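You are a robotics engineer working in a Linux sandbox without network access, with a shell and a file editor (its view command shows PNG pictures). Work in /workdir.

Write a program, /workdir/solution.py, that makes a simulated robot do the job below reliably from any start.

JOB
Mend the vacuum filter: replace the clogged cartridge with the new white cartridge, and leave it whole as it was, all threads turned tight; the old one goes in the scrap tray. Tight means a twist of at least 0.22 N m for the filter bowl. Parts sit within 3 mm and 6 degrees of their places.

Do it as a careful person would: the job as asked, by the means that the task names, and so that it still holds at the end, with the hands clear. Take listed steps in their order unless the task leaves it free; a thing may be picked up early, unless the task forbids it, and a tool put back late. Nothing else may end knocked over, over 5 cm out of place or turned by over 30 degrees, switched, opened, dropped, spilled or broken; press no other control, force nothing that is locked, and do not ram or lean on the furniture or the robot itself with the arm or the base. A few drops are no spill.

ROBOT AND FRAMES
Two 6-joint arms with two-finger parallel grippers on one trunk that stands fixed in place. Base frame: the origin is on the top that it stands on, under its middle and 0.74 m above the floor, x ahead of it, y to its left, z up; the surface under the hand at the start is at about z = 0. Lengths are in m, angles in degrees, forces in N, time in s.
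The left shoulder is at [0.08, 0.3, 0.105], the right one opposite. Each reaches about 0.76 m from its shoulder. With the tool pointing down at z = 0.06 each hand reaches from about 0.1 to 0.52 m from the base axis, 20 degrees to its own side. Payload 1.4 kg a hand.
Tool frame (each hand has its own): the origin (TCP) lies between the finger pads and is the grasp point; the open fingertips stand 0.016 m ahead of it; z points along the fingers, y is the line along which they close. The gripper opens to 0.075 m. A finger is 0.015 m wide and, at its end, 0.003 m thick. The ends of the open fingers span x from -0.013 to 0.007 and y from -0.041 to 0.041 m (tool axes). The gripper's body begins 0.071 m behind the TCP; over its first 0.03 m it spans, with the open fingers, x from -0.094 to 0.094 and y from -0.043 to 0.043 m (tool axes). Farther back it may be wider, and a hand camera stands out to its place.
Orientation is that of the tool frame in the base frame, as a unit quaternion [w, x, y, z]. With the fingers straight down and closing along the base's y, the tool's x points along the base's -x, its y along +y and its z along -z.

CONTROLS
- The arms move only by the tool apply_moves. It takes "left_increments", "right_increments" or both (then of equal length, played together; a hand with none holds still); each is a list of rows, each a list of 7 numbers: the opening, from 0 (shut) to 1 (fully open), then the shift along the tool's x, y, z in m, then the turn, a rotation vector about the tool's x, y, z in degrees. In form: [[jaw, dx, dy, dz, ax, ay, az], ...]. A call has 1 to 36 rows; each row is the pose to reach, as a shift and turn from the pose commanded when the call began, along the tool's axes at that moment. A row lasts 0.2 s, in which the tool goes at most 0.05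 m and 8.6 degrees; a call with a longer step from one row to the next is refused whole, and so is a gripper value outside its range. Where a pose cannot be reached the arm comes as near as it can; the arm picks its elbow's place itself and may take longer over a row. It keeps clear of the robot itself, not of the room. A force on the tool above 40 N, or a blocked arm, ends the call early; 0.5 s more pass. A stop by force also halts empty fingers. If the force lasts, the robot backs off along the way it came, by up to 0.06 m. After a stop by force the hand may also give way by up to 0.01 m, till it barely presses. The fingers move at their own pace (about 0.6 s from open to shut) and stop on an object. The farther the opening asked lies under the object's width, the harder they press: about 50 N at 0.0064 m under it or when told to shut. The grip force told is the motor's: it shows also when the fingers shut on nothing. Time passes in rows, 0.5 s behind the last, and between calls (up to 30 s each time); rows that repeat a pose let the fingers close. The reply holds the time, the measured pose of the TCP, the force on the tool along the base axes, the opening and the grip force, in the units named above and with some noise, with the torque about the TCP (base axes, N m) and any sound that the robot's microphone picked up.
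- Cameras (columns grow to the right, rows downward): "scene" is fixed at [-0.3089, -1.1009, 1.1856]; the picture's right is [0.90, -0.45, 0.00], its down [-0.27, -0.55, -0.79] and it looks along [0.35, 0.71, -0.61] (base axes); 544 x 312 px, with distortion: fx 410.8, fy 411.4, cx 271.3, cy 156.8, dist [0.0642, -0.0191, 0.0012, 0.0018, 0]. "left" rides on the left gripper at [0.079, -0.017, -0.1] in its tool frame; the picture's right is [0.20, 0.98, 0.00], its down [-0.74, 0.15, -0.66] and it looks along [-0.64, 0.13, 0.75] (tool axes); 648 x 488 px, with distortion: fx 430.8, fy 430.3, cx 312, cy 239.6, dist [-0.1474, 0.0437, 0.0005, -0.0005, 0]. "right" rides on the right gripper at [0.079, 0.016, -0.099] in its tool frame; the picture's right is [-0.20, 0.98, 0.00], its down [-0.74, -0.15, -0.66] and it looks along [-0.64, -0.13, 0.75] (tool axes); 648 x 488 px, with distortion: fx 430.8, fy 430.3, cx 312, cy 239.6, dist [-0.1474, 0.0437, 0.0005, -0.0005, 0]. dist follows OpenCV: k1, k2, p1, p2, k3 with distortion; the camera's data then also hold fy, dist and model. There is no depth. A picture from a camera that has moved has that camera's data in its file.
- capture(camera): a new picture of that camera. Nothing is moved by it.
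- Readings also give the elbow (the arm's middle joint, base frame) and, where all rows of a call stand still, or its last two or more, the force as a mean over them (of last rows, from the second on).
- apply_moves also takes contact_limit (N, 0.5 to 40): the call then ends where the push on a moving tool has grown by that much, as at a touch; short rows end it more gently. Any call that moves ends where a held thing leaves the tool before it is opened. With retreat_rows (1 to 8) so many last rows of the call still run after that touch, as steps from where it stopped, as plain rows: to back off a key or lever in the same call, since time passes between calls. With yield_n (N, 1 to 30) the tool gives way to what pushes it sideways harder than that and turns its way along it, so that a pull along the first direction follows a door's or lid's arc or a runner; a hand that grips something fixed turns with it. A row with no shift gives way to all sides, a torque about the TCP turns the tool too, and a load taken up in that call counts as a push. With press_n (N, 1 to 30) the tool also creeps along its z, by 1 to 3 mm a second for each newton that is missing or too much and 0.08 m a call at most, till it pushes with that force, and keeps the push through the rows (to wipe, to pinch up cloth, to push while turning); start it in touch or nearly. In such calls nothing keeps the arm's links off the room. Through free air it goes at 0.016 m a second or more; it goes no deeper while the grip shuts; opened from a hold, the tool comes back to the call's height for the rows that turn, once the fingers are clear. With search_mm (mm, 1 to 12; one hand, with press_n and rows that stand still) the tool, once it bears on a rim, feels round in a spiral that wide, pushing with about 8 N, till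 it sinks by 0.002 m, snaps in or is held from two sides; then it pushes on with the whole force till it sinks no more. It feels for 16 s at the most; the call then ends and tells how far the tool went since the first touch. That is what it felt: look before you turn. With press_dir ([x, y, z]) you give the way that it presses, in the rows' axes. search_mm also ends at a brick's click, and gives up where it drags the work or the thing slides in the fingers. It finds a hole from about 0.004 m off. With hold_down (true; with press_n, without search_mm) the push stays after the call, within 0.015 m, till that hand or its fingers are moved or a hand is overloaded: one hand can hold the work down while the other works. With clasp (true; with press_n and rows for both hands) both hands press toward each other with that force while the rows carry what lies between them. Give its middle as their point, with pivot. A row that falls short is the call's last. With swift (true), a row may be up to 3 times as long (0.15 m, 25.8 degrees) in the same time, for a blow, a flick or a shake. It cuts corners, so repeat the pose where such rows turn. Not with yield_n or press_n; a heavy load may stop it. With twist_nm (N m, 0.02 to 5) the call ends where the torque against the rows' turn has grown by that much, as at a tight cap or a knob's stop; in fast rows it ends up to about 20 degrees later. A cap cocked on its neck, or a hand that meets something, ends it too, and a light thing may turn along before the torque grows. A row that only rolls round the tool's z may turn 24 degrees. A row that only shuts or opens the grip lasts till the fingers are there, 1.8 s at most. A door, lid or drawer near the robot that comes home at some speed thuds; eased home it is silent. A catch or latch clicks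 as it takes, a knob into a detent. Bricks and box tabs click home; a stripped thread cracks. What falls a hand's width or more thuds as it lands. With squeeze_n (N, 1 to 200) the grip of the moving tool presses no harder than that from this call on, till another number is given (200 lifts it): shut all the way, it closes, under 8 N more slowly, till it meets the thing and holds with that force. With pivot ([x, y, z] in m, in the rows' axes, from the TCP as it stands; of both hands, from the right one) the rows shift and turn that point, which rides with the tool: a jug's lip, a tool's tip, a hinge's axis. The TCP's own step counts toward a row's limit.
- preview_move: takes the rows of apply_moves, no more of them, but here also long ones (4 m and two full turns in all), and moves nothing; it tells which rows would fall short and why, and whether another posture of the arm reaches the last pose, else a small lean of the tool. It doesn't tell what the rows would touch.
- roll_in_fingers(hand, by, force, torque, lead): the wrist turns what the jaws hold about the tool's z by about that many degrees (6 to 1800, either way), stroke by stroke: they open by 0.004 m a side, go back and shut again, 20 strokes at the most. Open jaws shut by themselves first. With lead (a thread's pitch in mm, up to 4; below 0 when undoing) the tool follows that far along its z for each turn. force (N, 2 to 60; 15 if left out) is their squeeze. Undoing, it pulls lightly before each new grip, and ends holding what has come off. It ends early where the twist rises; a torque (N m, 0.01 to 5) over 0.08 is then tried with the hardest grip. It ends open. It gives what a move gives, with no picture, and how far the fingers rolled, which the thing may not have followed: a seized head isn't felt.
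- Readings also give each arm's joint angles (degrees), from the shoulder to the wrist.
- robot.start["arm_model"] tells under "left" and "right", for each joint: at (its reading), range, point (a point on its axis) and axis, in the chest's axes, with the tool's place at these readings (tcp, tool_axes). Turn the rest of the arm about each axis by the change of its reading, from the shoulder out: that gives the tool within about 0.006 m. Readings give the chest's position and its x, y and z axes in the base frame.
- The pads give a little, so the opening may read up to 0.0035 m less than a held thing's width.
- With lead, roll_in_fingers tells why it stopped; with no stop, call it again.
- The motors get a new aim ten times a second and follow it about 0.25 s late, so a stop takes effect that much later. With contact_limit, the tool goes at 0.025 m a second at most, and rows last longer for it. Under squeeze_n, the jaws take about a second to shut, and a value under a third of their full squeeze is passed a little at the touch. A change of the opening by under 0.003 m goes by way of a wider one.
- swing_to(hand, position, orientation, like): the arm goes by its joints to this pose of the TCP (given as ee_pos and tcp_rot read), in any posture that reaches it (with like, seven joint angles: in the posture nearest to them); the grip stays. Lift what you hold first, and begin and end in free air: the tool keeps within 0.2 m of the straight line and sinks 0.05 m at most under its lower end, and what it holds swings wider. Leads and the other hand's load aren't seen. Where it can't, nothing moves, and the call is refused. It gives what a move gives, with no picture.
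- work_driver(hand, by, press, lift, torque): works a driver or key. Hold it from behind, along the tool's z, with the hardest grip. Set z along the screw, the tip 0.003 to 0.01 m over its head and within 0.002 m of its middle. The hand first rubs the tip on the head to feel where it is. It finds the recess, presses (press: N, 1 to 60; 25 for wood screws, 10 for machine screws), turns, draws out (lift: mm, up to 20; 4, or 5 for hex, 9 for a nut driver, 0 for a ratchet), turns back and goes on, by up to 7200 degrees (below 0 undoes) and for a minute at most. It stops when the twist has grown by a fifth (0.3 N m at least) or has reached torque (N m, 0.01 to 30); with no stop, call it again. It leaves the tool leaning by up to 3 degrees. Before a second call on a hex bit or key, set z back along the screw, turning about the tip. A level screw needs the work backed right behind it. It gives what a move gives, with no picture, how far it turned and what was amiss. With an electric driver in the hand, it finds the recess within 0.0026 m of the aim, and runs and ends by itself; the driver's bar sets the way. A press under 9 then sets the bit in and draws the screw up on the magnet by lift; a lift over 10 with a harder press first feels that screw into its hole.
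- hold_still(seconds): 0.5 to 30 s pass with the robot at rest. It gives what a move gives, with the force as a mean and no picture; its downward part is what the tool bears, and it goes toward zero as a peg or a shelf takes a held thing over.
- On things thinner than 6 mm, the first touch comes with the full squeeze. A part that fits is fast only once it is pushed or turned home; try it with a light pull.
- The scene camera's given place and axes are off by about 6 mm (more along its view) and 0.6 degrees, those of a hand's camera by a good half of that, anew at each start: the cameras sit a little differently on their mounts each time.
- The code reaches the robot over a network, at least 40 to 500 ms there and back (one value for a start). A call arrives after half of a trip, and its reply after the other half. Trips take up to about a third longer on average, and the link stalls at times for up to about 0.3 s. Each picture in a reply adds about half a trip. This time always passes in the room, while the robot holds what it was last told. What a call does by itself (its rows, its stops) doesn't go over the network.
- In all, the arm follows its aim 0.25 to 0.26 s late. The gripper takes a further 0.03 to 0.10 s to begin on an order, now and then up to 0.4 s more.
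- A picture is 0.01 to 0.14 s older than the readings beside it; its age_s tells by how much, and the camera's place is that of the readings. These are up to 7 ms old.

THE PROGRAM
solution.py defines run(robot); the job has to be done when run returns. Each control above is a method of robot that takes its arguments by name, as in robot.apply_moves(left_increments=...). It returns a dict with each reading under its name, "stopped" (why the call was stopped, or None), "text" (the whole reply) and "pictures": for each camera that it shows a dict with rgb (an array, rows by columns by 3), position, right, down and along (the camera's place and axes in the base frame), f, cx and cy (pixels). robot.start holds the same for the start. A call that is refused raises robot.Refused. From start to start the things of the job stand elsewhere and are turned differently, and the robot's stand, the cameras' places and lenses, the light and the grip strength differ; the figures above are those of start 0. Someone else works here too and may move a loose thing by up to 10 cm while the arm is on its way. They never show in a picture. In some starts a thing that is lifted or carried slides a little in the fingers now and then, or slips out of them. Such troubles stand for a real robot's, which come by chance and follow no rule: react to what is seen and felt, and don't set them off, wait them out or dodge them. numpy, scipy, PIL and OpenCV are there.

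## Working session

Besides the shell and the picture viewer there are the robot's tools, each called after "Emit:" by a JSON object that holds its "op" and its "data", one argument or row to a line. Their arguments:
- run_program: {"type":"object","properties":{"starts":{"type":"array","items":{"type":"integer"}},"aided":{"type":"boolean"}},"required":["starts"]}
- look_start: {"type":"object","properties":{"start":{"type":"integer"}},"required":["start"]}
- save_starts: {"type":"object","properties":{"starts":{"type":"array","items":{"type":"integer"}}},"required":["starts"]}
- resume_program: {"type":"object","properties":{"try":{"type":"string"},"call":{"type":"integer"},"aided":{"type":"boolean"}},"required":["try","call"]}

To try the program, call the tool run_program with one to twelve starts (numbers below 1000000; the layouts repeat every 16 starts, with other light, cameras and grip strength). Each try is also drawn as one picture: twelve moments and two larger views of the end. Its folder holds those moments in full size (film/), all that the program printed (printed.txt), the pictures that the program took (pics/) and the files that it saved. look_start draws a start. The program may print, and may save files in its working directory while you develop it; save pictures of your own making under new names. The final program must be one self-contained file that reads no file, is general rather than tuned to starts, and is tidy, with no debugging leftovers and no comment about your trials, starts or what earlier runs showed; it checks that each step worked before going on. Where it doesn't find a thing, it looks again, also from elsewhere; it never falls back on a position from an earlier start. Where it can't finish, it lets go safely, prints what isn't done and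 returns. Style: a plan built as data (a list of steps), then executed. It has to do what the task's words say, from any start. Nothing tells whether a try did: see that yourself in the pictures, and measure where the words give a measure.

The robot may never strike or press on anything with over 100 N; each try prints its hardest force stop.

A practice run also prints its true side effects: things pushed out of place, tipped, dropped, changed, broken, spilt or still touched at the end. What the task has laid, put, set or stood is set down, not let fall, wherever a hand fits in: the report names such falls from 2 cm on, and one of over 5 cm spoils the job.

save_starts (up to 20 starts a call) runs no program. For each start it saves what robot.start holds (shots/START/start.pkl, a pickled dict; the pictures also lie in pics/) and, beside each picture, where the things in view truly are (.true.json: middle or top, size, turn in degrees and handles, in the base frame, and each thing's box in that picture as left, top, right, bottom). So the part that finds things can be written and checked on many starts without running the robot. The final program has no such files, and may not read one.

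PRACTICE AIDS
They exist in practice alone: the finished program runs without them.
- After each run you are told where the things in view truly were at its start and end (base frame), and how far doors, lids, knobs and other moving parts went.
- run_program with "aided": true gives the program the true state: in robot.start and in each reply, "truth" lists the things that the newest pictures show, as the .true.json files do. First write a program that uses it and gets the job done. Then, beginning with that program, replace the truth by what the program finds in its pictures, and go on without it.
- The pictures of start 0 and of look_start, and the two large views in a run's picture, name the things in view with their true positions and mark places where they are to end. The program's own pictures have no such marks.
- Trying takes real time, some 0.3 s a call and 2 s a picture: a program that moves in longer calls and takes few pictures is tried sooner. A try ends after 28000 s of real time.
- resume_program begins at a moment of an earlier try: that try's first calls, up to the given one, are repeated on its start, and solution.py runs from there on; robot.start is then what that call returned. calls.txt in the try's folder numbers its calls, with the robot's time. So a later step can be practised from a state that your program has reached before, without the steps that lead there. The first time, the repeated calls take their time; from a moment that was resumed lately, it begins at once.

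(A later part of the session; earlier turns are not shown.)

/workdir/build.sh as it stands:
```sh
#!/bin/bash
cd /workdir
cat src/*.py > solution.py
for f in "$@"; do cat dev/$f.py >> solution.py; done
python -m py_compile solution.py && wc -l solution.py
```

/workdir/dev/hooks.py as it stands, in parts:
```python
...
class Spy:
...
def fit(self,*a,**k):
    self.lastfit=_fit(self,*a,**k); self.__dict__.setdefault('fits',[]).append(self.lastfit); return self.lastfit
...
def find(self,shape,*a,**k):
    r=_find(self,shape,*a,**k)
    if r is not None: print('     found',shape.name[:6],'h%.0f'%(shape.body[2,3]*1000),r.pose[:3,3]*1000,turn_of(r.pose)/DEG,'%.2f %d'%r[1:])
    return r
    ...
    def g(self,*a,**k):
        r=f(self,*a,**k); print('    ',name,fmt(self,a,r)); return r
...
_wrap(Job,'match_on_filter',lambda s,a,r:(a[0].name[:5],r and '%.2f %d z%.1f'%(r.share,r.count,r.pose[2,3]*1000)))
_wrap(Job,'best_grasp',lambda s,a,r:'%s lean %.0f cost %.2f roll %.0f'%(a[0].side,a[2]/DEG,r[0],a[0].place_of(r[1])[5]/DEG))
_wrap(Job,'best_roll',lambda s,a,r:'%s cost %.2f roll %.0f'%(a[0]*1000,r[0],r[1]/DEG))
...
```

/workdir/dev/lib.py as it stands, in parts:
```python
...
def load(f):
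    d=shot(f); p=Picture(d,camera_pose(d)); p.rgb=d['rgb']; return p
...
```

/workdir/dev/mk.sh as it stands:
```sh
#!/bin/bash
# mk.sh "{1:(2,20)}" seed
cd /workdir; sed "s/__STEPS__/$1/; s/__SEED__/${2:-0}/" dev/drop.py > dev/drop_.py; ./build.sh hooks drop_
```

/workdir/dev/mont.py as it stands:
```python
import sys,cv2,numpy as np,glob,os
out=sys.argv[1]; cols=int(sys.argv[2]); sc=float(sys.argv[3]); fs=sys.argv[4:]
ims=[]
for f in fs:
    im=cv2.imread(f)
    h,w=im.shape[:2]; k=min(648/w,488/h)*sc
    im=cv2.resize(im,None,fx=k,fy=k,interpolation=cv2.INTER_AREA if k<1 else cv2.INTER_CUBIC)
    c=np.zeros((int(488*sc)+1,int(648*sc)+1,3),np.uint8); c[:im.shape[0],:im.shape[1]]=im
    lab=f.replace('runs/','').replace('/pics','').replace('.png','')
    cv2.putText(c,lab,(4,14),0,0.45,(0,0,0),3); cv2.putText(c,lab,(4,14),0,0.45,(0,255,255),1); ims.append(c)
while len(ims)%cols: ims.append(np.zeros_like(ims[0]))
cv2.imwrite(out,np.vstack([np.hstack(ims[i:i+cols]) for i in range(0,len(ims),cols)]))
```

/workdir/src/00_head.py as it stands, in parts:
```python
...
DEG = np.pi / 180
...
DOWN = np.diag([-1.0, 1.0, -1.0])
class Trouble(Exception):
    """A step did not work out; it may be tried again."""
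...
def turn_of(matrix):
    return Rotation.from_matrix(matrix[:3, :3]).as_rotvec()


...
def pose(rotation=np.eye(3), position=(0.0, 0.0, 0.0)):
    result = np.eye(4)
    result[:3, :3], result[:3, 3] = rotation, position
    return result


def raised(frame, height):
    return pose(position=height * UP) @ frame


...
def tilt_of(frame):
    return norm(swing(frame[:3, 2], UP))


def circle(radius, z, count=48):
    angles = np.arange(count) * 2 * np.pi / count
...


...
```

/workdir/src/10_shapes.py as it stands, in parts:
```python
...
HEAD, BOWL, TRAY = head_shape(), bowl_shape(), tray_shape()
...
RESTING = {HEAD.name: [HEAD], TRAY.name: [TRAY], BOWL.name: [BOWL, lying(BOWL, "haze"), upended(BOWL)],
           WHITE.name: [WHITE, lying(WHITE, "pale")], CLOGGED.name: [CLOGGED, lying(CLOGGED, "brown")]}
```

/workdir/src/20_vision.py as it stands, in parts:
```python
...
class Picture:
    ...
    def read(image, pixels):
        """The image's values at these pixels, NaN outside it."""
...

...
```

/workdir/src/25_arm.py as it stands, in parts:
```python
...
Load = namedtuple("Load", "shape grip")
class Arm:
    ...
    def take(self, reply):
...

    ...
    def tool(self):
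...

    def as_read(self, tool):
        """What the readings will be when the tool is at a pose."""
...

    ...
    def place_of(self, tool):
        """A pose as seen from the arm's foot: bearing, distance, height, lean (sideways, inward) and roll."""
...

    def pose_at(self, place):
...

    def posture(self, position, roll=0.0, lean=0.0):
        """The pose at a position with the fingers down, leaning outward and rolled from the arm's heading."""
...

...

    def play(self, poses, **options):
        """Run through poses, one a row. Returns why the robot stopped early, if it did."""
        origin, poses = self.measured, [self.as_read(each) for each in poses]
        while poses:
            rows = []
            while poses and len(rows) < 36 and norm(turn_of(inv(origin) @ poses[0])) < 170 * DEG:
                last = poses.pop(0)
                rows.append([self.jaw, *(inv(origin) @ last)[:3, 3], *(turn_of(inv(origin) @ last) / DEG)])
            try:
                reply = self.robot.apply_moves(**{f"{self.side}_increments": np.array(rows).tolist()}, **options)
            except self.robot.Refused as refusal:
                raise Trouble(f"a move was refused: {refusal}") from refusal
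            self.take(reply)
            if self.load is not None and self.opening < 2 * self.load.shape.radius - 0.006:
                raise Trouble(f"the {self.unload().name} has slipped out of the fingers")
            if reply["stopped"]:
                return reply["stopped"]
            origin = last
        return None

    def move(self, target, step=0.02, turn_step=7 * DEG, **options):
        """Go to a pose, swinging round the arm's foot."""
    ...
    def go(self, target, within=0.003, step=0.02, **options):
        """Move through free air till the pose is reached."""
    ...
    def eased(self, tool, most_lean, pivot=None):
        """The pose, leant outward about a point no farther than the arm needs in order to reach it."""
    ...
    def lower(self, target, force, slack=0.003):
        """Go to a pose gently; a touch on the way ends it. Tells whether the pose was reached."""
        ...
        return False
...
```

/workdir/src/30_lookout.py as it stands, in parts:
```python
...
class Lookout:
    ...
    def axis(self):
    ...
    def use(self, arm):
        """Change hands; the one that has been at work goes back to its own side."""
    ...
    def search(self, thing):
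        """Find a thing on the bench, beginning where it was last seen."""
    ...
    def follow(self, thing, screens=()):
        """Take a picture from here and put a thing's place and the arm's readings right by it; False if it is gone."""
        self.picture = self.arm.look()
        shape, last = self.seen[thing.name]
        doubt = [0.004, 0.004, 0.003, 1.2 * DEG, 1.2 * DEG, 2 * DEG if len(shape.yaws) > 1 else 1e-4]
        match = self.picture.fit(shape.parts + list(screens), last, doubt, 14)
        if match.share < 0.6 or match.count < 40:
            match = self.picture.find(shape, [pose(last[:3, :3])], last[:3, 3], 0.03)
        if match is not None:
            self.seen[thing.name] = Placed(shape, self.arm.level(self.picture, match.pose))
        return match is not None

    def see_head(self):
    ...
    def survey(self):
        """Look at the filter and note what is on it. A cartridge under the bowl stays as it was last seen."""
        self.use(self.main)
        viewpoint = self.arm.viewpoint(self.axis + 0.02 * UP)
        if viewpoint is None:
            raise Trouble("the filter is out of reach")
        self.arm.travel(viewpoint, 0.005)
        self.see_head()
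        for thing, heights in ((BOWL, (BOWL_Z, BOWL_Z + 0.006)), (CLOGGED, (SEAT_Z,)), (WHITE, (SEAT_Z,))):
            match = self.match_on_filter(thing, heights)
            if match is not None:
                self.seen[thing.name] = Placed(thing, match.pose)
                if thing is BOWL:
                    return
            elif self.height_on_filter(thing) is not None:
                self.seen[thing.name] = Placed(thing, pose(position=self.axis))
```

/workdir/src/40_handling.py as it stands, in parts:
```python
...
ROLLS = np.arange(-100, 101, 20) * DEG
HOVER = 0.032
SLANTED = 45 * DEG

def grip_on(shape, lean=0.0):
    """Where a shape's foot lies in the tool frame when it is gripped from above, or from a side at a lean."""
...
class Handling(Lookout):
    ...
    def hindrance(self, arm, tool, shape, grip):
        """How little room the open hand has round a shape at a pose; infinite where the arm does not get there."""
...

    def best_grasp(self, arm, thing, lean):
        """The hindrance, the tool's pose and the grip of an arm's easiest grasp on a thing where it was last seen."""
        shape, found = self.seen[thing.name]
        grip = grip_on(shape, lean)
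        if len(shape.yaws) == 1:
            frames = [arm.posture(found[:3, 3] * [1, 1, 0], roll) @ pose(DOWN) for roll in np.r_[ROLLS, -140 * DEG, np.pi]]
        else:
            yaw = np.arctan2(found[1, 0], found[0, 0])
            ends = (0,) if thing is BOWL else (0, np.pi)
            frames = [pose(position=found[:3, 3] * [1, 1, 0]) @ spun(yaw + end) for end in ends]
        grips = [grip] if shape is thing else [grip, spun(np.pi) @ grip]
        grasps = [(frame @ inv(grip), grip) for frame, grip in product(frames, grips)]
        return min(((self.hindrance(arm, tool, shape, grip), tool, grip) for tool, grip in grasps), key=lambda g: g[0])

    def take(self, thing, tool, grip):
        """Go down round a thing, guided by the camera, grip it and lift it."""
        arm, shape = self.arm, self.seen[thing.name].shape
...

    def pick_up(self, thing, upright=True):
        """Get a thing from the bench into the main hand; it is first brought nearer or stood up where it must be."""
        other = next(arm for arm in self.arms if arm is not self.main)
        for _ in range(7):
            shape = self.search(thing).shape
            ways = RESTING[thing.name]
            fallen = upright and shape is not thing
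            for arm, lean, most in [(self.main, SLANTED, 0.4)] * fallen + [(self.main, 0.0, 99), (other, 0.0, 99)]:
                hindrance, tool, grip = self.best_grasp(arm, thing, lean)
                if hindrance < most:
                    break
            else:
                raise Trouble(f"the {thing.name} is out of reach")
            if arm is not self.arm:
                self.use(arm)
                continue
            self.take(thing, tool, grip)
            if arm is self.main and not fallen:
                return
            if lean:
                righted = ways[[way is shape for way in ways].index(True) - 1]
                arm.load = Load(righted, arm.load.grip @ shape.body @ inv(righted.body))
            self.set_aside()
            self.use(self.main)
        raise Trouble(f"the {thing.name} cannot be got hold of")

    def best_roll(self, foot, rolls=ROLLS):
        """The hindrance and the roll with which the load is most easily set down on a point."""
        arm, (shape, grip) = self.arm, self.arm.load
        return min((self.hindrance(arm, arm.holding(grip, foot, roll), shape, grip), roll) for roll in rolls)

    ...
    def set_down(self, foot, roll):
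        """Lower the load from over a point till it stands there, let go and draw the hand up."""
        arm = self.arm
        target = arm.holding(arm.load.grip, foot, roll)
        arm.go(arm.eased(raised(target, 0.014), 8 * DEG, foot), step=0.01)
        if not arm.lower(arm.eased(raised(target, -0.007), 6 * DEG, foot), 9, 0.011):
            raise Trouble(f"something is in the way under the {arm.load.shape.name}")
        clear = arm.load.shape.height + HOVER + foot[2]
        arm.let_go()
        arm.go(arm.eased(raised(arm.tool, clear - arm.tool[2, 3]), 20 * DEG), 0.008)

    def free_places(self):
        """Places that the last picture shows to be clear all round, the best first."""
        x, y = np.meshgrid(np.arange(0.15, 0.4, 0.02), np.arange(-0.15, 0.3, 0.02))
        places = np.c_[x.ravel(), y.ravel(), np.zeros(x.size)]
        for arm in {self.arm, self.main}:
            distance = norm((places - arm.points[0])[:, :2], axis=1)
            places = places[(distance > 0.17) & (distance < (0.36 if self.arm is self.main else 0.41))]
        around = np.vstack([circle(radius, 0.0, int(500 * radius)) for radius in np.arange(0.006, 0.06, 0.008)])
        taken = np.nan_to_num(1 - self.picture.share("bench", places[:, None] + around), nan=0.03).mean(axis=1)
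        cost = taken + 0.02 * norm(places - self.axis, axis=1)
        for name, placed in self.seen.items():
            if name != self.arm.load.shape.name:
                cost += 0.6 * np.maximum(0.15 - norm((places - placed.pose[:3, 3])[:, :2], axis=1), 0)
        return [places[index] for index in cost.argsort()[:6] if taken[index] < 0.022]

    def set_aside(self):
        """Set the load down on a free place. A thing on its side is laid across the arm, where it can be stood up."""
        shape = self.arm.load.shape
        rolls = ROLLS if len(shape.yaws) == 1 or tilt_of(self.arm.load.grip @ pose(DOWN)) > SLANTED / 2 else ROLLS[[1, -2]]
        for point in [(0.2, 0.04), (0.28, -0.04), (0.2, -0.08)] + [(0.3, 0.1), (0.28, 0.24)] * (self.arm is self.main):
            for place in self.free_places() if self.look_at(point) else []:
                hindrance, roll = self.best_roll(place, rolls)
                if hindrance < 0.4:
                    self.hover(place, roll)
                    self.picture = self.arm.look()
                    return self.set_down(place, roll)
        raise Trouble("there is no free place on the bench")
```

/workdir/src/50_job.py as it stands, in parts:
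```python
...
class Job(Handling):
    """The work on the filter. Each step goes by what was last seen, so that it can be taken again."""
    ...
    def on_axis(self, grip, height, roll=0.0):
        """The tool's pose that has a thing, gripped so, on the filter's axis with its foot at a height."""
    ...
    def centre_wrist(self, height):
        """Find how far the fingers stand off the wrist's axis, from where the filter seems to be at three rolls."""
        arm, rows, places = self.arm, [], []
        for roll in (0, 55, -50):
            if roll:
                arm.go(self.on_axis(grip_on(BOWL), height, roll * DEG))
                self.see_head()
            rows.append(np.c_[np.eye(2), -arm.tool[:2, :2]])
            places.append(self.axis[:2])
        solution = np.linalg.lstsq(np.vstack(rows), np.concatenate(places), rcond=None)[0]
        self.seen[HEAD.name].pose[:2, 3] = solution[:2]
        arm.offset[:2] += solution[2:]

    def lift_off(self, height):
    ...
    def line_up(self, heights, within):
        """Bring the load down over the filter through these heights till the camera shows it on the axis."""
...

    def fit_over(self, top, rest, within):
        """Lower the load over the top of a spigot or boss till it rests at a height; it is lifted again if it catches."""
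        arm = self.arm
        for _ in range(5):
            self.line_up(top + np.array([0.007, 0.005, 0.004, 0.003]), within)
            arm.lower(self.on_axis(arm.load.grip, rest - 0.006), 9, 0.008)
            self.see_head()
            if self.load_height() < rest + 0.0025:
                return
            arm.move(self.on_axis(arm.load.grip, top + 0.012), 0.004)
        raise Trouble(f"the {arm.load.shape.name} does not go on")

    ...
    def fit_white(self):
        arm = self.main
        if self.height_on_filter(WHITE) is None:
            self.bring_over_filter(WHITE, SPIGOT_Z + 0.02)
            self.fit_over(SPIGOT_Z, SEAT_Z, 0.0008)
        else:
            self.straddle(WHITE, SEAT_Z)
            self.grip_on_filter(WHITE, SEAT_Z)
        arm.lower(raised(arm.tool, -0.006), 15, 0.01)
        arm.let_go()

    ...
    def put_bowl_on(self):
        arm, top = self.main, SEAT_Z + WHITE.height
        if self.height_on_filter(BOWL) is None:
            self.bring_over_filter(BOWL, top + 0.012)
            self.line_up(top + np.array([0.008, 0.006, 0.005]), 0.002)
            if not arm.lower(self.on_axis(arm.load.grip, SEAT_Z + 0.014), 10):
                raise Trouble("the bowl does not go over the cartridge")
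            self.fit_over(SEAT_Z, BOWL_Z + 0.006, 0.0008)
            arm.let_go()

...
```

Emit:
{"op": "run_program", "data": {
  "starts": [53],
  "aided": true
}}

```text
start 53: the program ran to its end; ended at 4 s after 7 calls; force stops 0; side effects: none; picture: runs/015_start53/film.png
truly, at the start (base frame, m): white cartridge middle [0.219, 0.221, 0.024], turned 0.0 degrees; filter bowl middle [0.32, 0.15, 0.074], turned -90.0 degrees; clogged cartridge middle [0.32, 0.15, 0.076], turned -90.0 degrees; scrap tray top [0.309, 0.321, 0.004], turned -88.0 degrees; scrap tray middle [0.309, 0.321, 0.018], turned -88.0 degrees; red cap middle [0.31, 0.445, 0.008], turned -180.0 degrees; blue plug middle [0.37, 0.504, 0.008], turned -90.0 degrees; leaflet middle [0.581, 0.137, 0.133], turned -94.0 degrees; suction cup pack middle [0.18, -0.21, 0.018], turned -80.0 degrees; blue lead middle [0.254, 0.548, 0.003]; black lead middle [0.254, 0.684, 0.003]
truly, at the end (base frame, m): white cartridge middle [0.219, 0.221, 0.024], turned 0.0 degrees; filter bowl middle [0.32, 0.15, 0.074], turned -90.0 degrees; clogged cartridge middle [0.32, 0.15, 0.076], turned -90.0 degrees; scrap tray top [0.309, 0.321, 0.004], turned -88.0 degrees; scrap tray middle [0.309, 0.321, 0.018], turned -88.0 degrees; red cap middle [0.31, 0.445, 0.008], turned -180.0 degrees; suction cup pack middle [0.18, -0.21, 0.018], turned -80.0 degrees; blue lead middle [0.254, 0.548, 0.003]; blue plug middle [0.37, 0.504, 0.008], turned -90.0 degrees; blue plug middle [0.37, 0.592, 0.008], turned -90.0 degrees; leaflet middle [0.581, 0.137, 0.133], turned -94.0 degrees; black lead middle [0.254, 0.684, 0.003]
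dict_keys(['stopped', 'every row is in reach', 'truth', 'pictures']) every row is in reach
dict_keys(['stopped', 'left hand would fall short', 'truth', 'pictures']) left hand would fall short: row 1 (row 1: the arm would meet the robot's body; short by 0.065 m and 0.0 degrees; no clear posture reaches the last pose from here; it does with the tool turned by [21.0, 21.0, 0.0] degrees about the base axes)
dict_keys(['stopped', 'left hand would fall short', 'truth', 'pictures']) left hand would fall short: row 1 (row 1: the arm would meet the robot's body; short by 0.042 m and 14.0 degrees; no clear posture reaches the last pose from here)
dict_keys(['stopped', 'left hand would fall short', 'truth', 'pictures']) left hand would fall short: row 1 (row 1: joint 4 at its end (1 is at the shoulder); short by 0.176 m and 0.0 degrees; no clear posture reaches the last pose from here)
dict_keys(['stopped', 'left hand would fall short', 'truth', 'pictures']) left hand would fall short: row 1 (row 1: the arm would meet the robot's body; short by 0.062 m and 0.0 degrees; no clear posture reaches the last pose from here; it does with the tool turned by [21.0, 21.0, 0.0] degrees about the base axes)
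dict_keys(['stopped', 'left hand would fall short', 'truth', 'pictures']) left hand would fall short: row 1 (row 1: the arm would meet the robot's body; short by 0.039 m and 0.0 degrees; no clear posture reaches the last pose from here; it does with the tool turned by [11.0, 11.0, 0.0] degrees about the base axes)
```

```bash
cd /workdir && cat > dev/probe.py <<'E'

def run(robot):
    job=Job(robot); arm=job.arm
    arm.go(arm.pose_at([0,.2,.15,0,0,0]))
    def prev(T):
        rel=inv(arm.measured)@T
        t=robot.preview_move(left_increments=[[0.72,*rel[:3,3].tolist(),*(turn_of(rel)/DEG).tolist()]])['text']
        return '.' if 'every row' in t else ('B' if 'body' in t else 'j' if 'joint' in t else '?') if 'no clear posture' in t else 'p'
    rs=np.arange(.06,.181,.02)
    with open('map.txt','w') as f:
        print(robot.start['arm_model']['left']['range'],file=f)
        for bearing in (0,-60):
            for lean in (0,15,30,45):
                print('bearing',bearing,'inward lean',lean,' '.join('%4d:'%roll+''.join(prev(arm.pose_at([bearing*DEG,r,.03,0,lean*DEG,roll*DEG])) for r in rs) for roll in (-150,-90,-45,0,45,90,150,179)),file=f)
        for z in (.05,.07,.09,.11,.13,.15):
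            print('z',z,' '.join('%4d:'%roll+''.join(prev(arm.pose_at([0,r,z,0,0,roll*DEG])) for r in rs) for roll in (-90,0,90,179)),file=f)
E
./build.sh probe
```

```text
1182 solution.py
```

Emit:
{"op": "run_program", "data": {
  "starts": [53],
  "aided": true
}}

```text
start 53: the program ran to its end; ended at 95 s after 617 calls; force stops 0; side effects: none; picture: runs/016_start53/film.png
truly, at the start (base frame, m): white cartridge middle [0.219, 0.221, 0.024], turned 0.0 degrees; filter bowl middle [0.32, 0.15, 0.074], turned -90.0 degrees; clogged cartridge middle [0.32, 0.15, 0.076], turned -90.0 degrees; scrap tray top [0.309, 0.321, 0.004], turned -88.0 degrees; scrap tray middle [0.309, 0.321, 0.018], turned -88.0 degrees; red cap middle [0.31, 0.445, 0.008], turned -180.0 degrees; blue plug middle [0.37, 0.504, 0.008], turned -90.0 degrees; leaflet middle [0.581, 0.137, 0.133], turned -94.0 degrees; suction cup pack middle [0.18, -0.21, 0.018], turned -80.0 degrees; blue lead middle [0.254, 0.548, 0.003]; black lead middle [0.254, 0.684, 0.003]
truly, at the end (base frame, m): white cartridge middle [0.219, 0.221, 0.024], turned 0.0 degrees; filter bowl middle [0.32, 0.15, 0.074], turned -90.0 degrees; clogged cartridge middle [0.32, 0.15, 0.076], turned -90.0 degrees; scrap tray top [0.309, 0.321, 0.004], turned -88.0 degrees; scrap tray middle [0.309, 0.321, 0.018], turned -88.0 degrees; red cap middle [0.31, 0.445, 0.008], turned -180.0 degrees; suction cup pack middle [0.18, -0.21, 0.018], turned -80.0 degrees; blue plug middle [0.37, 0.504, 0.008], turned -90.0 degrees; blue lead middle [0.254, 0.548, 0.003]; blue plug middle [0.37, 0.592, 0.008], turned -90.0 degrees; leaflet middle [0.581, 0.137, 0.133], turned -94.0 degrees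; black lead middle [0.254, 0.684, 0.003]
```

```bash
cd /workdir && cat runs/016_start53/map.txt; python dev/mont.py dev/o.png 2 1 runs/014_start53/film/$(ls runs/014_start53/film | tail -1) runs/014_start53/pics/000_scene.png
```

```text
[[-148.0, 173.0], [-88.0, 118.0], [0.0, 0.0], [2.0, 175.0], [-88.0, 88.0], [2.0, 178.0], [-118.0, 118.0]]
bearing 0 inward lean 0 -150:BBBBBBj  -90:BBBB...  -45:BBB....    0:BBBBB..   45:BB.....   90:BBBB...  150:BBBBBBj  179:BBBBBjj
bearing 0 inward lean 15 -150:BBBBjjj  -90:BBB....  -45:BB.....    0:BBBB...   45:BB.....   90:BBB....  150:BBBBjjj  179:BBBjjjj
bearing 0 inward lean 30 -150:BBjjjjj  -90:BB.....  -45:B......    0:BB.....   45:B......   90:BB.....  150:BBjjjjj  179:Bjjjjjj
bearing 0 inward lean 45 -150:jjjjjjj  -90:BB.....  -45:B......    0:B......   45:B......   90:BB.....  150:jjjjjjj  179:jjjjjjj
bearing -60 inward lean 0 -150:BBBBBBj  -90:BBBBB..  -45:BBBBB..    0:BBBBBB.   45:BB.....   90:BBBBB..  150:BBBBBBj  179:BBBBBBB
bearing -60 inward lean 15 -150:BBBBjjj  -90:BBBBB..  -45:BBBB...    0:BBBB...   45:BB.....   90:BBBB...  150:BBBBBjj  179:BBBBjjj
bearing -60 inward lean 30 -150:BBjjjjj  -90:BBBBB..  -45:BBBBB..    0:BBB....   45:B......   90:BBBB...  150:BBBBjjj  179:BBBjjjj
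bearing -60 inward lean 45 -150:Bjjjjjj  -90:BBBB...  -45:BBBBB..    0:BBB....   45:B......   90:BBBB...  150:BBBjjjj  179:BBjjjjj
z 0.05  -90:BBBB...    0:BBBBB..   90:BBBB...  179:BBBBBjj
z 0.07  -90:BBBB...    0:BBBB...   90:BBBB...  179:BBBBjjj
z 0.09  -90:BBB....    0:BBB....   90:BBB....  179:BBBjjjj
z 0.11  -90:BBB....    0:BB.....   90:BBB....  179:jjjjjjj
z 0.13  -90:BBB....    0:j......   90:BBB....  179:jjjjjjj
z 0.15  -90:jjjj...    0:jj.....   90:jjjj...  179:jjjjjjj
```

View /workdir/dev/o.png

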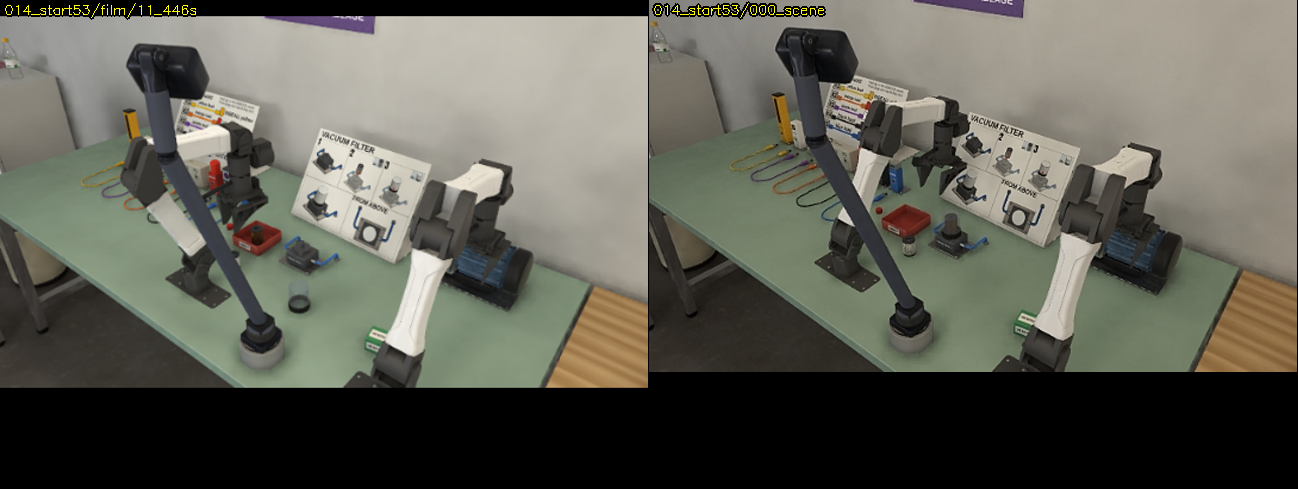

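```bash
cd /workdir && cat > dev/ins.py <<'E'
import sys,re,glob
for f in sorted(sum([glob.glob('runs/%s*/log.txt'%a) for a in sys.argv[1:]],[])):
    L=open(f).read().split('\n'); step=''; out={}
    for i,l in enumerate(L):
        if 'STEP' in l: step=l.split()[1]+l.split()[3][:1]
        if "'contact_limit': 9" in l and step[:3] in('fit','set'):
            m=re.search(r'p \[(.*?)\]',l); z=float(m.group(1).split()[2]); out.setdefault(step,[]).append('%.0f'%z)
    loads=[(l.split()[1],float(re.search(r'\[(.*?)\]',l).group(1).split()[2])) for l in L if l.startswith('     load')]
    sl={}
    for n,z in loads: sl.setdefault(n,[]).append(z)
    print(f[5:-8],out,{n:'%.0f-%.0f'%(min(v),max(v)) for n,v in sl.items()},[l[:70] for l in L if l and not l.startswith(' ')][:-1][:3])
E
python dev/ins.py 013 014
```

```text
013_start22 {'fitw': ['82'], 'setb': ['83']} {'bowl': '33-37', 'clogg': '30-30', 'white': '29-30'} []
013_start23 {'fitw': ['83'], 'setb': ['84']} {'bowl': '32-36', 'clogg': '31-31', 'white': '29-29'} []
013_start24 {'fitw': ['103', '102', '103', '102', '102', '102', '102', '102', '102', '103', '103', '102', '102', '102', '102', '41', '104', '104', '104', '104', '103', '103', '104', '104', '103', '103', '104', '103', '83'], 'setb': ['80']} {'bowl': '35-42', 'clogg': '29-29', 'white': '29-40'} ['fit the white cartridge: the white cartridge does not go on']
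013_start25 {'fitw': ['83'], 'setb': ['92']} {'bowl': '34-44', 'clogg': '29-29', 'white': '30-30'} []
013_start26 {'fitw': ['32', '84'], 'setb': ['82']} {'bowl': '33-35', 'clogg': '30-30', 'white': '29-32'} []
013_start27 {'fitw': ['32', '83'], 'setb': ['83']} {'bowl': '32-35', 'clogg': '30-31', 'white': '30-31'} []
014_start44 {'fitw': ['83'], 'setb': ['88']} {'bowl': '36-44', 'clogg': '29-30', 'white': '29-29'} []
014_start45 {'fitw': ['81'], 'setb': ['83']} {'bowl': '34-37', 'clogg': '29-29', 'white': '30-30'} []
014_start46 {} {} ['unscrew the bowl and set it aside: the filter cannot be made out', 'unscrew the bowl and set it aside: the filter cannot be made out', 'unscrew the bowl and set it aside: the filter cannot be made out']
014_start47 {'fitw': ['81'], 'setb': ['81']} {'bowl': '33-35', 'clogg': '29-29', 'white': '29-29'} []
014_start48 {'fitw': ['85'], 'setb': ['84']} {'bowl': '36-36', 'clogg': '30-30', 'white': '30-31'} []
014_start49 {'fitw': ['79'], 'setb': ['80']} {'bowl': '32-35', 'clogg': '30-30', 'white': '28-28'} []
014_start50 {'fitw': ['84'], 'setb': ['84']} {'bowl': '33-37', 'clogg': '29-29', 'white': '31-31'} ['unscrew the bowl and set it aside: something is in the way under the b']
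014_start51 {} {'bowl': '45-56'} ['unscrew the bowl and set it aside: something is in the way under the b', 'unscrew the bowl and set it aside: something is in the way under the b', 'unscrew the bowl and set it aside: something is in the way under the b']
014_start53 {} {'bowl': '32-35', 'clogg': '29-30'} ['unscrew the bowl and set it aside: the filter cannot be made out', 'unscrew the bowl and set it aside: the filter cannot be made out', 'fit the white cartridge: the white cartridge is no longer where it was']
014_start55 {'fitw': ['84'], 'setb': ['83']} {'bowl': '33-35', 'clogg': '30-30', 'white': '29-29'} []
```

```bash
cd /workdir && python - <<'E'
def sub(f,a,b):
    s=open(f).read(); assert s.count(a)==1,(f,a,s.count(a)); open(f,'w').write(s.replace(a,b))
f='src/30_lookout.py'
sub(f,'''        match = self.picture.fit(shape.parts + list(screens), last, doubt, 14)
        if match.share < 0.6 or match.count < 40:
            match = self.picture.find(shape, [pose(last[:3, :3])], last[:3, 3], 0.03)
''','''        for shifts in (np.zeros((1, 3)), circle(0.006, 0, 6)):
            match = max((self.picture.fit(shape.parts + list(screens), pose(position=shift) @ last, doubt, 14)
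                         for shift in shifts), key=merit_of)
            if match.share > 0.6 and match.count > 40:
                break
        else:
            match = self.picture.find(shape, [pose(last[:3, :3])], last[:3, 3], 0.03)
''')
f='src/50_job.py'
sub(f,'''        for roll in (0, 55, -50):
            if roll:
                arm.go(self.on_axis(grip_on(BOWL), height, roll * DEG))
                self.see_head()
            rows.append(np.c_[np.eye(2), -arm.tool[:2, :2]])
            places.append(self.axis[:2])
        solution = np.linalg.lstsq(np.vstack(rows), np.concatenate(places), rcond=None)[0]
        self.seen[HEAD.name].pose[:2, 3] = solution[:2]
        arm.offset[:2] += solution[2:]
''','''        for roll in (0, 45, -50):
            if roll:
                arm.go(self.on_axis(grip_on(BOWL), height, roll * DEG))
                self.see_head()
            rows.append(np.c_[np.eye(2), -arm.tool[:2, :2]])
            places.append(self.axis[:2] - arm.tool[:2, :2] @ arm.offset[:2])
            if roll:
                solution = np.linalg.lstsq(np.vstack(rows), np.concatenate(places), rcond=None)[0]
                self.seen[HEAD.name].pose[:2, 3], arm.offset[:2] = solution[:2], solution[2:]
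''')
sub(f,'''        for _ in range(5):
            self.line_up(top + np.array([0.007, 0.005, 0.004, 0.003]), within)
            arm.lower(self.on_axis(arm.load.grip, rest - 0.006), 9, 0.008)
''','''        for nudge in [np.zeros(3), np.zeros(3), *circle(0.0015, 0, 4)]:
            self.line_up(top + np.array([0.007, 0.005, 0.004, 0.003]), 0.0008)
            if nudge.any():
                arm.move(pose(position=nudge) @ self.on_axis(arm.load.grip, top + 0.002), 0.004, contact_limit=9)
            arm.lower(pose(position=nudge) @ self.on_axis(arm.load.grip, rest - 0.006), 9, 0.008)
''')
sub(f,'def fit_over(self, top, rest, within):','def fit_over(self, top, rest):')
s=open(f).read().replace('SEAT_Z, 0.0008)','SEAT_Z)').replace('BOWL_Z + 0.006, 0.0008)','BOWL_Z + 0.006)'); open(f,'w').write(s)
f='src/25_arm.py'
sub(f,'''    def play(self, poses, **options):''','''    def row(self, origin, target):
        change = inv(origin) @ target
        return [float(value) for value in (self.jaw, *change[:3, 3], *(turn_of(change) / DEG))]

    def keeps_clear(self, tool):
        """Whether the robot's preview has the hand clear of the robot itself, even a little nearer to the arm's foot."""
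        nearer = self.as_read(self.pose_at(self.place_of(tool) - [0, 0.008, 0, 0, 0, 0]))
        reply = self.robot.preview_move(**{f"{self.side}_increments": [self.row(self.measured, nearer)]})
        return "no clear posture" not in reply["text"]

    def play(self, poses, **options):''')
sub(f,'''                rows.append([self.jaw, *(inv(origin) @ last)[:3, 3], *(turn_of(inv(origin) @ last) / DEG)])
''','''                rows.append(self.row(origin, last))
''')
sub(f,'np.array(rows).tolist()}','rows}')
f='src/40_handling.py'
sub(f,'''        grasps = [(frame @ inv(grip), grip) for frame, grip in product(frames, grips)]
        return min(((self.hindrance(arm, tool, shape, grip), tool, grip) for tool, grip in grasps), key=lambda g: g[0])
''','''        grasps = [(frame @ inv(grip), grip) for frame, grip in product(frames, grips)]
        hindrances = np.array([self.hindrance(arm, tool, shape, grip) for tool, grip in grasps])
        return next((grasps[index] for index in hindrances.argsort()
                     if hindrances[index] < most and arm.keeps_clear(grasps[index][0])), None)
''')
sub(f,'''    def best_grasp(self, arm, thing, lean):
        """The hindrance, the tool's pose and the grip of an arm's easiest grasp on a thing where it was last seen."""''','''    def best_grasp(self, arm, thing, lean, most):
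        """The tool's pose and the grip of an arm's easiest grasp on a thing; None if none is easier than `most`."""''')
sub(f,'''[arm.posture(found[:3, 3] * [1, 1, 0], roll) @ pose(DOWN) for roll in np.r_[ROLLS, -140 * DEG, np.pi]]''','''[arm.posture(found[:3, 3] * [1, 1, 0], roll) @ pose(DOWN) for roll in ROLLS]''')
s=open(f).read()
old=s[s.index('    def pick_up'):s.index('    def best_roll')]
new='''    def pick_up(self, thing, upright=True):
        """Get a thing from the bench into the main hand; it is first stood up or moved to a better place if need be."""
        arms = sorted(self.arms, key=lambda arm: arm is not self.main)
        for _ in range(7):
            shape, ways = self.search(thing).shape, RESTING[thing.name]
            fallen = upright and shape is not thing
            choices = [(SLANTED, self.main, 0.4)] * fallen + list(product((0.0, SLANTED), arms, [np.inf]))
            for lean, arm, most in choices:
                grasp = self.best_grasp(arm, thing, lean, most)
                if grasp is not None:
                    break
            else:
                raise Trouble(f"the {thing.name} is out of reach")
            if arm is not self.arm:
                self.use(arm)
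                continue
            self.take(thing, *grasp)
            if arm is self.main and not fallen and not lean:
                return
            if fallen and lean:
                righted = ways[[way is shape for way in ways].index(True) - 1]
                arm.load = Load(righted, arm.load.grip @ shape.body @ inv(righted.body))
            self.set_aside(ACROSS if len(shape.yaws) > 1 and not lean else ROLLS)
            self.use(self.main)
        raise Trouble(f"the {thing.name} cannot be got hold of")

'''
s=s.replace(old,new); open(f,'w').write(s)
sub(f,'''    def set_aside(self):
        """Set the load down on a free place. A thing on its side is laid across the arm, where it can be stood up."""
        shape = self.arm.load.shape
        rolls = ROLLS if len(shape.yaws) == 1 or tilt_of(self.arm.load.grip @ pose(DOWN)) > SLANTED / 2 else ROLLS[[1, -2]]
''','''    def set_aside(self, rolls=ROLLS):
        """Set the load down on a free place, with the hand at one of these rolls."""
''')
sub(f,'def best_roll(self, foot, rolls=ROLLS):','def best_roll(self, foot, rolls):')
sub(f,'''HOVER = 0.032
''','''# A thing on its side is laid across the arm, since the hand leans most freely sideways to stand it up.
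ACROSS = np.array([-80, 80]) * DEG
HOVER = 0.032
''')
sub(f,'''raised(target, 0.014), 8 * DEG, foot), step=0.01)
        if not arm.lower(arm.eased(raised(target, -0.007), 6 * DEG, foot), 9, 0.011):''','''raised(target, 0.018), 8 * DEG, foot), step=0.01)
        if not arm.lower(arm.eased(raised(target, -0.01), 6 * DEG, foot), 9, 0.022):''')
sub(f,'np.arange(0.15, 0.4, 0.02), np.arange(-0.15','np.arange(0.17, 0.4, 0.02), np.arange(-0.15')
sub(f,'(distance > 0.17)','(distance > 0.19)')
f='dev/hooks.py'
sub(f,"""'%s lean %.0f cost %.2f roll %.0f'%(a[0].side,a[2]/DEG,r[0],a[0].place_of(r[1])[5]/DEG))""","""'%s lean %.0f'%(a[0].side,a[2]/DEG)+(' None' if r is None else ' cost %.2f place %s'%(s.hindrance(a[0],r[0],s.seen[a[1].name].shape,r[1]),a[0].place_of(r[0])/[DEG,.001,.001,DEG,DEG,DEG])))""")
sub(f,"[-6:])","[-4:])")
E
./build.sh hooks; grep -h "best_roll" runs/014*/log.txt | awk '{print $2,$3,$4,$5}' | sort | uniq -c | sort -rn | head -20
```

```text
1247 solution.py
      8 [150. -30. 0.] cost
      4 [150. -10. 0.] cost
      3 [150. 10. 0.] cost
      1 [170. 130. 0.] cost
```

Emit:
{"op": "run_program", "data": {
  "starts": [46,51,53],
  "aided": true
}}

```text
start 46: the program ran to its end; ended at 407 s after 227 calls; force stops 0; side effects: none; picture: runs/017_start46/film.png
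truly, at the start (base frame, m): white cartridge middle [0.247, 0.103, 0.024], turned 50.0 degrees; filter bowl middle [0.32, 0.2, 0.074], turned -90.0 degrees; clogged cartridge middle [0.32, 0.2, 0.076], turned -90.0 degrees; scrap tray top [0.259, 0.322, 0.004], turned -74.0 degrees; scrap tray middle [0.259, 0.322, 0.018], turned -74.0 degrees; leaflet middle [0.564, 0.167, 0.133], turned -103.0 degrees; red cap middle [0.31, 0.495, 0.008], turned -180.0 degrees; blue plug middle [0.37, 0.554, 0.008], turned -90.0 degrees; suction cup pack middle [0.18, -0.16, 0.018], turned -80.0 degrees; blue lead middle [0.254, 0.598, 0.003]; blue plug middle [0.37, 0.642, 0.008], turned -90.0 degrees; black plug middle [0.37, 0.69, 0.008], turned -90.0 degrees; label feeder middle [0.396, -0.735, 0.038], turned -90.0 degrees
truly, at the end (base frame, m): white cartridge middle [0.32, 0.2, 0.076], turned 62.0 degrees; filter bowl middle [0.32, 0.2, 0.074], turned -143.0 degrees; clogged cartridge middle [0.259, 0.323, 0.028], turned -61.0 degrees; scrap tray top [0.259, 0.322, 0.004], turned -74.0 degrees; scrap tray middle [0.259, 0.322, 0.018], turned -74.0 degrees; leaflet middle [0.564, 0.167, 0.133], turned -103.0 degrees; red cap middle [0.31, 0.495, 0.008], turned -180.0 degrees; blue plug middle [0.37, 0.554, 0.008], turned -90.0 degrees; blue lead middle [0.254, 0.598, 0.003]; label feeder middle [0.396, -0.735, 0.038], turned -90.0 degrees
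['fit the white cartridge: the white cartridge is no longer where it was', 'The filter is mended.']

start 51: the program ran to its end; ended at 398 s after 205 calls; force stops 0; side effects: none; picture: runs/017_start51/film.png
truly, at the start (base frame, m): white cartridge middle [0.308, 0.053, 0.024], turned -168.0 degrees; filter bowl middle [0.32, 0.2, 0.074], turned -90.0 degrees; clogged cartridge middle [0.32, 0.2, 0.076], turned -90.0 degrees; leaflet middle [0.584, 0.296, 0.133], turned -94.0 degrees; scrap tray middle [0.26, 0.352, 0.018], turned -111.0 degrees; red cap middle [0.31, 0.495, 0.008], turned -180.0 degrees; suction cup pack middle [0.18, -0.16, 0.018], turned -80.0 degrees; blue plug middle [0.37, 0.554, 0.008], turned -90.0 degrees; blue lead middle [0.254, 0.598, 0.003]; blue plug middle [0.37, 0.642, 0.008], turned -90.0 degrees; black plug middle [0.37, 0.69, 0.008], turned -90.0 degrees; fitting pack middle [0.21, -0.675, 0.014], turned -95.0 degrees; label feeder middle [0.396, -0.735, 0.038], turned -90.0 degrees
truly, at the end (base frame, m): white cartridge middle [0.32, 0.2, 0.076], turned -145.0 degrees; filter bowl middle [0.32, 0.2, 0.074], turned -118.0 degrees; clogged cartridge middle [0.259, 0.351, 0.028], turned -59.0 degrees; scrap tray top [0.26, 0.352, 0.004], turned -111.0 degrees; scrap tray middle [0.26, 0.352, 0.018], turned -111.0 degrees; suction cup pack middle [0.18, -0.16, 0.018], turned -80.0 degrees; leaflet middle [0.584, 0.296, 0.133], turned -94.0 degrees; red cap middle [0.31, 0.495, 0.008], turned -180.0 degrees; blue plug middle [0.37, 0.554, 0.008], turned -90.0 degrees; blue lead middle [0.254, 0.598, 0.003]; fitting pack middle [0.21, -0.675, 0.014], turned -95.0 degrees; label feeder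 middle [0.396, -0.735, 0.038], turned -90.0 degrees
['The filter is mended.']

start 53: the program ran to its end; ended at 429 s after 232 calls; force stops 0; side effects: none; picture: runs/017_start53/film.png
truly, at the start (base frame, m): white cartridge middle [0.219, 0.221, 0.024], turned 0.0 degrees; filter bowl middle [0.32, 0.15, 0.074], turned -90.0 degrees; clogged cartridge middle [0.32, 0.15, 0.076], turned -90.0 degrees; scrap tray top [0.309, 0.321, 0.004], turned -88.0 degrees; scrap tray middle [0.309, 0.321, 0.018], turned -88.0 degrees; red cap middle [0.31, 0.445, 0.008], turned -180.0 degrees; blue plug middle [0.37, 0.504, 0.008], turned -90.0 degrees; leaflet middle [0.581, 0.137, 0.133], turned -94.0 degrees; suction cup pack middle [0.18, -0.21, 0.018], turned -80.0 degrees; blue lead middle [0.254, 0.548, 0.003]; black lead middle [0.254, 0.684, 0.003]
truly, at the end (base frame, m): white cartridge middle [0.32, 0.15, 0.076], turned -18.0 degrees; filter bowl middle [0.32, 0.15, 0.074], turned -127.0 degrees; clogged cartridge middle [0.309, 0.32, 0.028], turned -51.0 degrees; scrap tray top [0.309, 0.321, 0.004], turned -88.0 degrees; scrap tray middle [0.309, 0.321, 0.018], turned -88.0 degrees; suction cup pack middle [0.18, -0.21, 0.018], turned -80.0 degrees; leaflet middle [0.581, 0.137, 0.133], turned -94.0 degrees; red cap middle [0.31, 0.445, 0.008], turned -180.0 degrees; blue plug middle [0.37, 0.504, 0.008], turned -90.0 degrees; blue lead middle [0.254, 0.548, 0.003]
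['set the bowl on its thread: the bowl is no longer where it was', 'The filter is mended.']
```

```bash
cd /workdir && dev/mk.sh "{2:(3,16),3:(0,16)}" 0
```

```text
1271 solution.py
```

Emit:
{"op": "run_program", "data": {
  "starts": [1,2,3,6],
  "aided": true
}}

```text
start 1: the program ran to its end; ended at 485 s after 251 calls; force stops 0; side effects: none; picture: runs/018_start1/film.png
truly, at the start (base frame, m): white cartridge middle [0.28, 0.079, 0.024], turned 154.0 degrees; filter bowl middle [0.32, 0.2, 0.074], turned -90.0 degrees; clogged cartridge middle [0.32, 0.2, 0.076], turned -90.0 degrees; scrap tray middle [0.311, 0.401, 0.018], turned -74.0 degrees; leaflet middle [0.567, 0.195, 0.133], turned -95.0 degrees; red cap middle [0.31, 0.495, 0.008], turned -180.0 degrees; suction cup pack middle [0.18, -0.16, 0.018], turned -80.0 degrees; blue plug middle [0.37, 0.554, 0.008], turned -90.0 degrees; blue lead middle [0.254, 0.598, 0.003]; blue plug middle [0.37, 0.642, 0.008], turned -90.0 degrees; black plug middle [0.37, 0.69, 0.008], turned -90.0 degrees; fitting pack middle [0.21, -0.675, 0.014], turned -95.0 degrees; label feeder middle [0.396, -0.735, 0.038], turned -90.0 degrees
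truly, at the end (base frame, m): white cartridge middle [0.32, 0.2, 0.076], turned 180.0 degrees; filter bowl middle [0.32, 0.2, 0.074], turned -129.0 degrees; clogged cartridge middle [0.31, 0.403, 0.021], turned -66.0 degrees; scrap tray top [0.311, 0.401, 0.004], turned -74.0 degrees; scrap tray middle [0.311, 0.401, 0.018], turned -74.0 degrees; leaflet middle [0.567, 0.195, 0.133], turned -95.0 degrees; red cap middle [0.31, 0.495, 0.008], turned -180.0 degrees; blue plug middle [0.37, 0.554, 0.008], turned -90.0 degrees; blue lead middle [0.254, 0.598, 0.003]; fitting pack middle [0.21, -0.675, 0.014], turned -95.0 degrees; label feeder middle [0.396, -0.735, 0.038], turned -90.0 degrees
['PRACTICE DROP clogged cartridge [274.7 184.6 125.5]', 'put the clogged cartridge in the scrap tray: the clogged cartridge has slipped out of the fingers', 'PRACTICE DROP white cartridge [276.   72.1  -0. ]', 'The filter is mended.']

start 2: the program ran to its end; ended at 476 s after 258 calls; force stops 0; side effects: none; picture: runs/018_start2/film.png
truly, at the start (base frame, m): white cartridge middle [0.269, 0.031, 0.024], turned -62.0 degrees; filter bowl middle [0.27, 0.2, 0.074], turned -90.0 degrees; clogged cartridge middle [0.27, 0.2, 0.076], turned -90.0 degrees; scrap tray top [0.258, 0.361, 0.004], turned -96.0 degrees; scrap tray middle [0.258, 0.361, 0.018], turned -96.0 degrees; leaflet middle [0.452, 0.208, 0.133], turned -94.0 degrees; red cap middle [0.26, 0.495, 0.008], turned -180.0 degrees; blue plug middle [0.32, 0.554, 0.008], turned -90.0 degrees; suction cup pack middle [0.13, -0.16, 0.018], turned -80.0 degrees; blue lead middle [0.204, 0.598, 0.003]
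truly, at the end (base frame, m): white cartridge middle [0.27, 0.2, 0.076], turned -37.0 degrees; filter bowl middle [0.27, 0.2, 0.074], turned -180.0 degrees; clogged cartridge middle [0.259, 0.361, 0.021], turned -73.0 degrees; scrap tray top [0.258, 0.361, 0.004], turned -96.0 degrees; scrap tray middle [0.258, 0.361, 0.018], turned -96.0 degrees; leaflet middle [0.452, 0.208, 0.133], turned -94.0 degrees; red cap middle [0.26, 0.495, 0.008], turned -180.0 degrees; suction cup pack middle [0.13, -0.16, 0.018], turned -80.0 degrees; blue plug middle [0.32, 0.554, 0.008], turned -90.0 degrees; blue lead middle [0.204, 0.598, 0.003]
['put the clogged cartridge in the scrap tray: the clogged cartridge has slipped out of the fingers', 'PRACTICE DROP white cartridge [274.3  27.8  61.9]', 'fit the white cartridge: the white cartridge has slipped out of the fingers', 'The filter is mended.']

start 3: the program ran to its end; ended at 565 s after 292 calls; force stops 0; side effects: none; picture: runs/018_start3/film.png
truly, at the start (base frame, m): white cartridge middle [0.308, 0.053, 0.024], turned -168.0 degrees; filter bowl middle [0.32, 0.2, 0.074], turned -90.0 degrees; clogged cartridge middle [0.32, 0.2, 0.076], turned -90.0 degrees; scrap tray top [0.26, 0.352, 0.004], turned -111.0 degrees; leaflet middle [0.584, 0.296, 0.133], turned -94.0 degrees; scrap tray middle [0.26, 0.352, 0.018], turned -111.0 degrees; red cap middle [0.31, 0.495, 0.008], turned -180.0 degrees; suction cup pack middle [0.18, -0.16, 0.018], turned -80.0 degrees; blue plug middle [0.37, 0.554, 0.008], turned -90.0 degrees; blue lead middle [0.254, 0.598, 0.003]; blue plug middle [0.37, 0.642, 0.008], turned -90.0 degrees; black plug middle [0.37, 0.69, 0.008], turned -90.0 degrees
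truly, at the end (base frame, m): 
['fit the white cartridge: the white cartridge is no longer where it was', 'PRACTICE DROP white cartridge [312.1   5.   62.6]', 'fit the white cartridge: the white cartridge has slipped out of the fingers', 'The filter is mended.']

start 6: the program ran to its end; ended at 473 s after 259 calls; force stops 0; side effects: lf old was dropped, not set down; picture: runs/018_start6/film.png
truly, at the start (base frame, m): white cartridge middle [0.426, 0.01, 0.024], turned 121.0 degrees; filter bowl middle [0.32, 0.2, 0.074], turned -90.0 degrees; clogged cartridge middle [0.32, 0.2, 0.076], turned -90.0 degrees; scrap tray top [0.266, 0.339, 0.004], turned -100.0 degrees; scrap tray middle [0.266, 0.339, 0.018], turned -100.0 degrees; leaflet middle [0.593, 0.27, 0.133], turned -92.0 degrees; red cap middle [0.31, 0.495, 0.008], turned -180.0 degrees; suction cup pack middle [0.18, -0.16, 0.018], turned -80.0 degrees; blue plug middle [0.37, 0.554, 0.008], turned -90.0 degrees; label feeder middle [0.396, -0.735, 0.038], turned -90.0 degrees
truly, at the end (base frame, m): white cartridge middle [0.32, 0.2, 0.076], turned -157.0 degrees; filter bowl middle [0.32, 0.2, 0.074], turned 29.0 degrees; clogged cartridge middle [0.237, 0.33, 0.028], turned -60.0 degrees; scrap tray top [0.266, 0.339, 0.004], turned -100.0 degrees; scrap tray middle [0.266, 0.339, 0.018], turned -100.0 degrees; suction cup pack middle [0.18, -0.16, 0.018], turned -80.0 degrees; leaflet middle [0.593, 0.27, 0.133], turned -92.0 degrees; red cap middle [0.31, 0.495, 0.008], turned -180.0 degrees; blue plug middle [0.37, 0.554, 0.008], turned -90.0 degrees; label feeder middle [0.396, -0.735, 0.038], turned -90.0 degrees
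['put the clogged cartridge in the scrap tray: the clogged cartridge has slipped out of the fingers', 'PRACTICE DROP white cartridge [426.2  12.8 128. ]', 'fit the white cartridge: the white cartridge has slipped out of the fingers', 'The filter is mended.']
```

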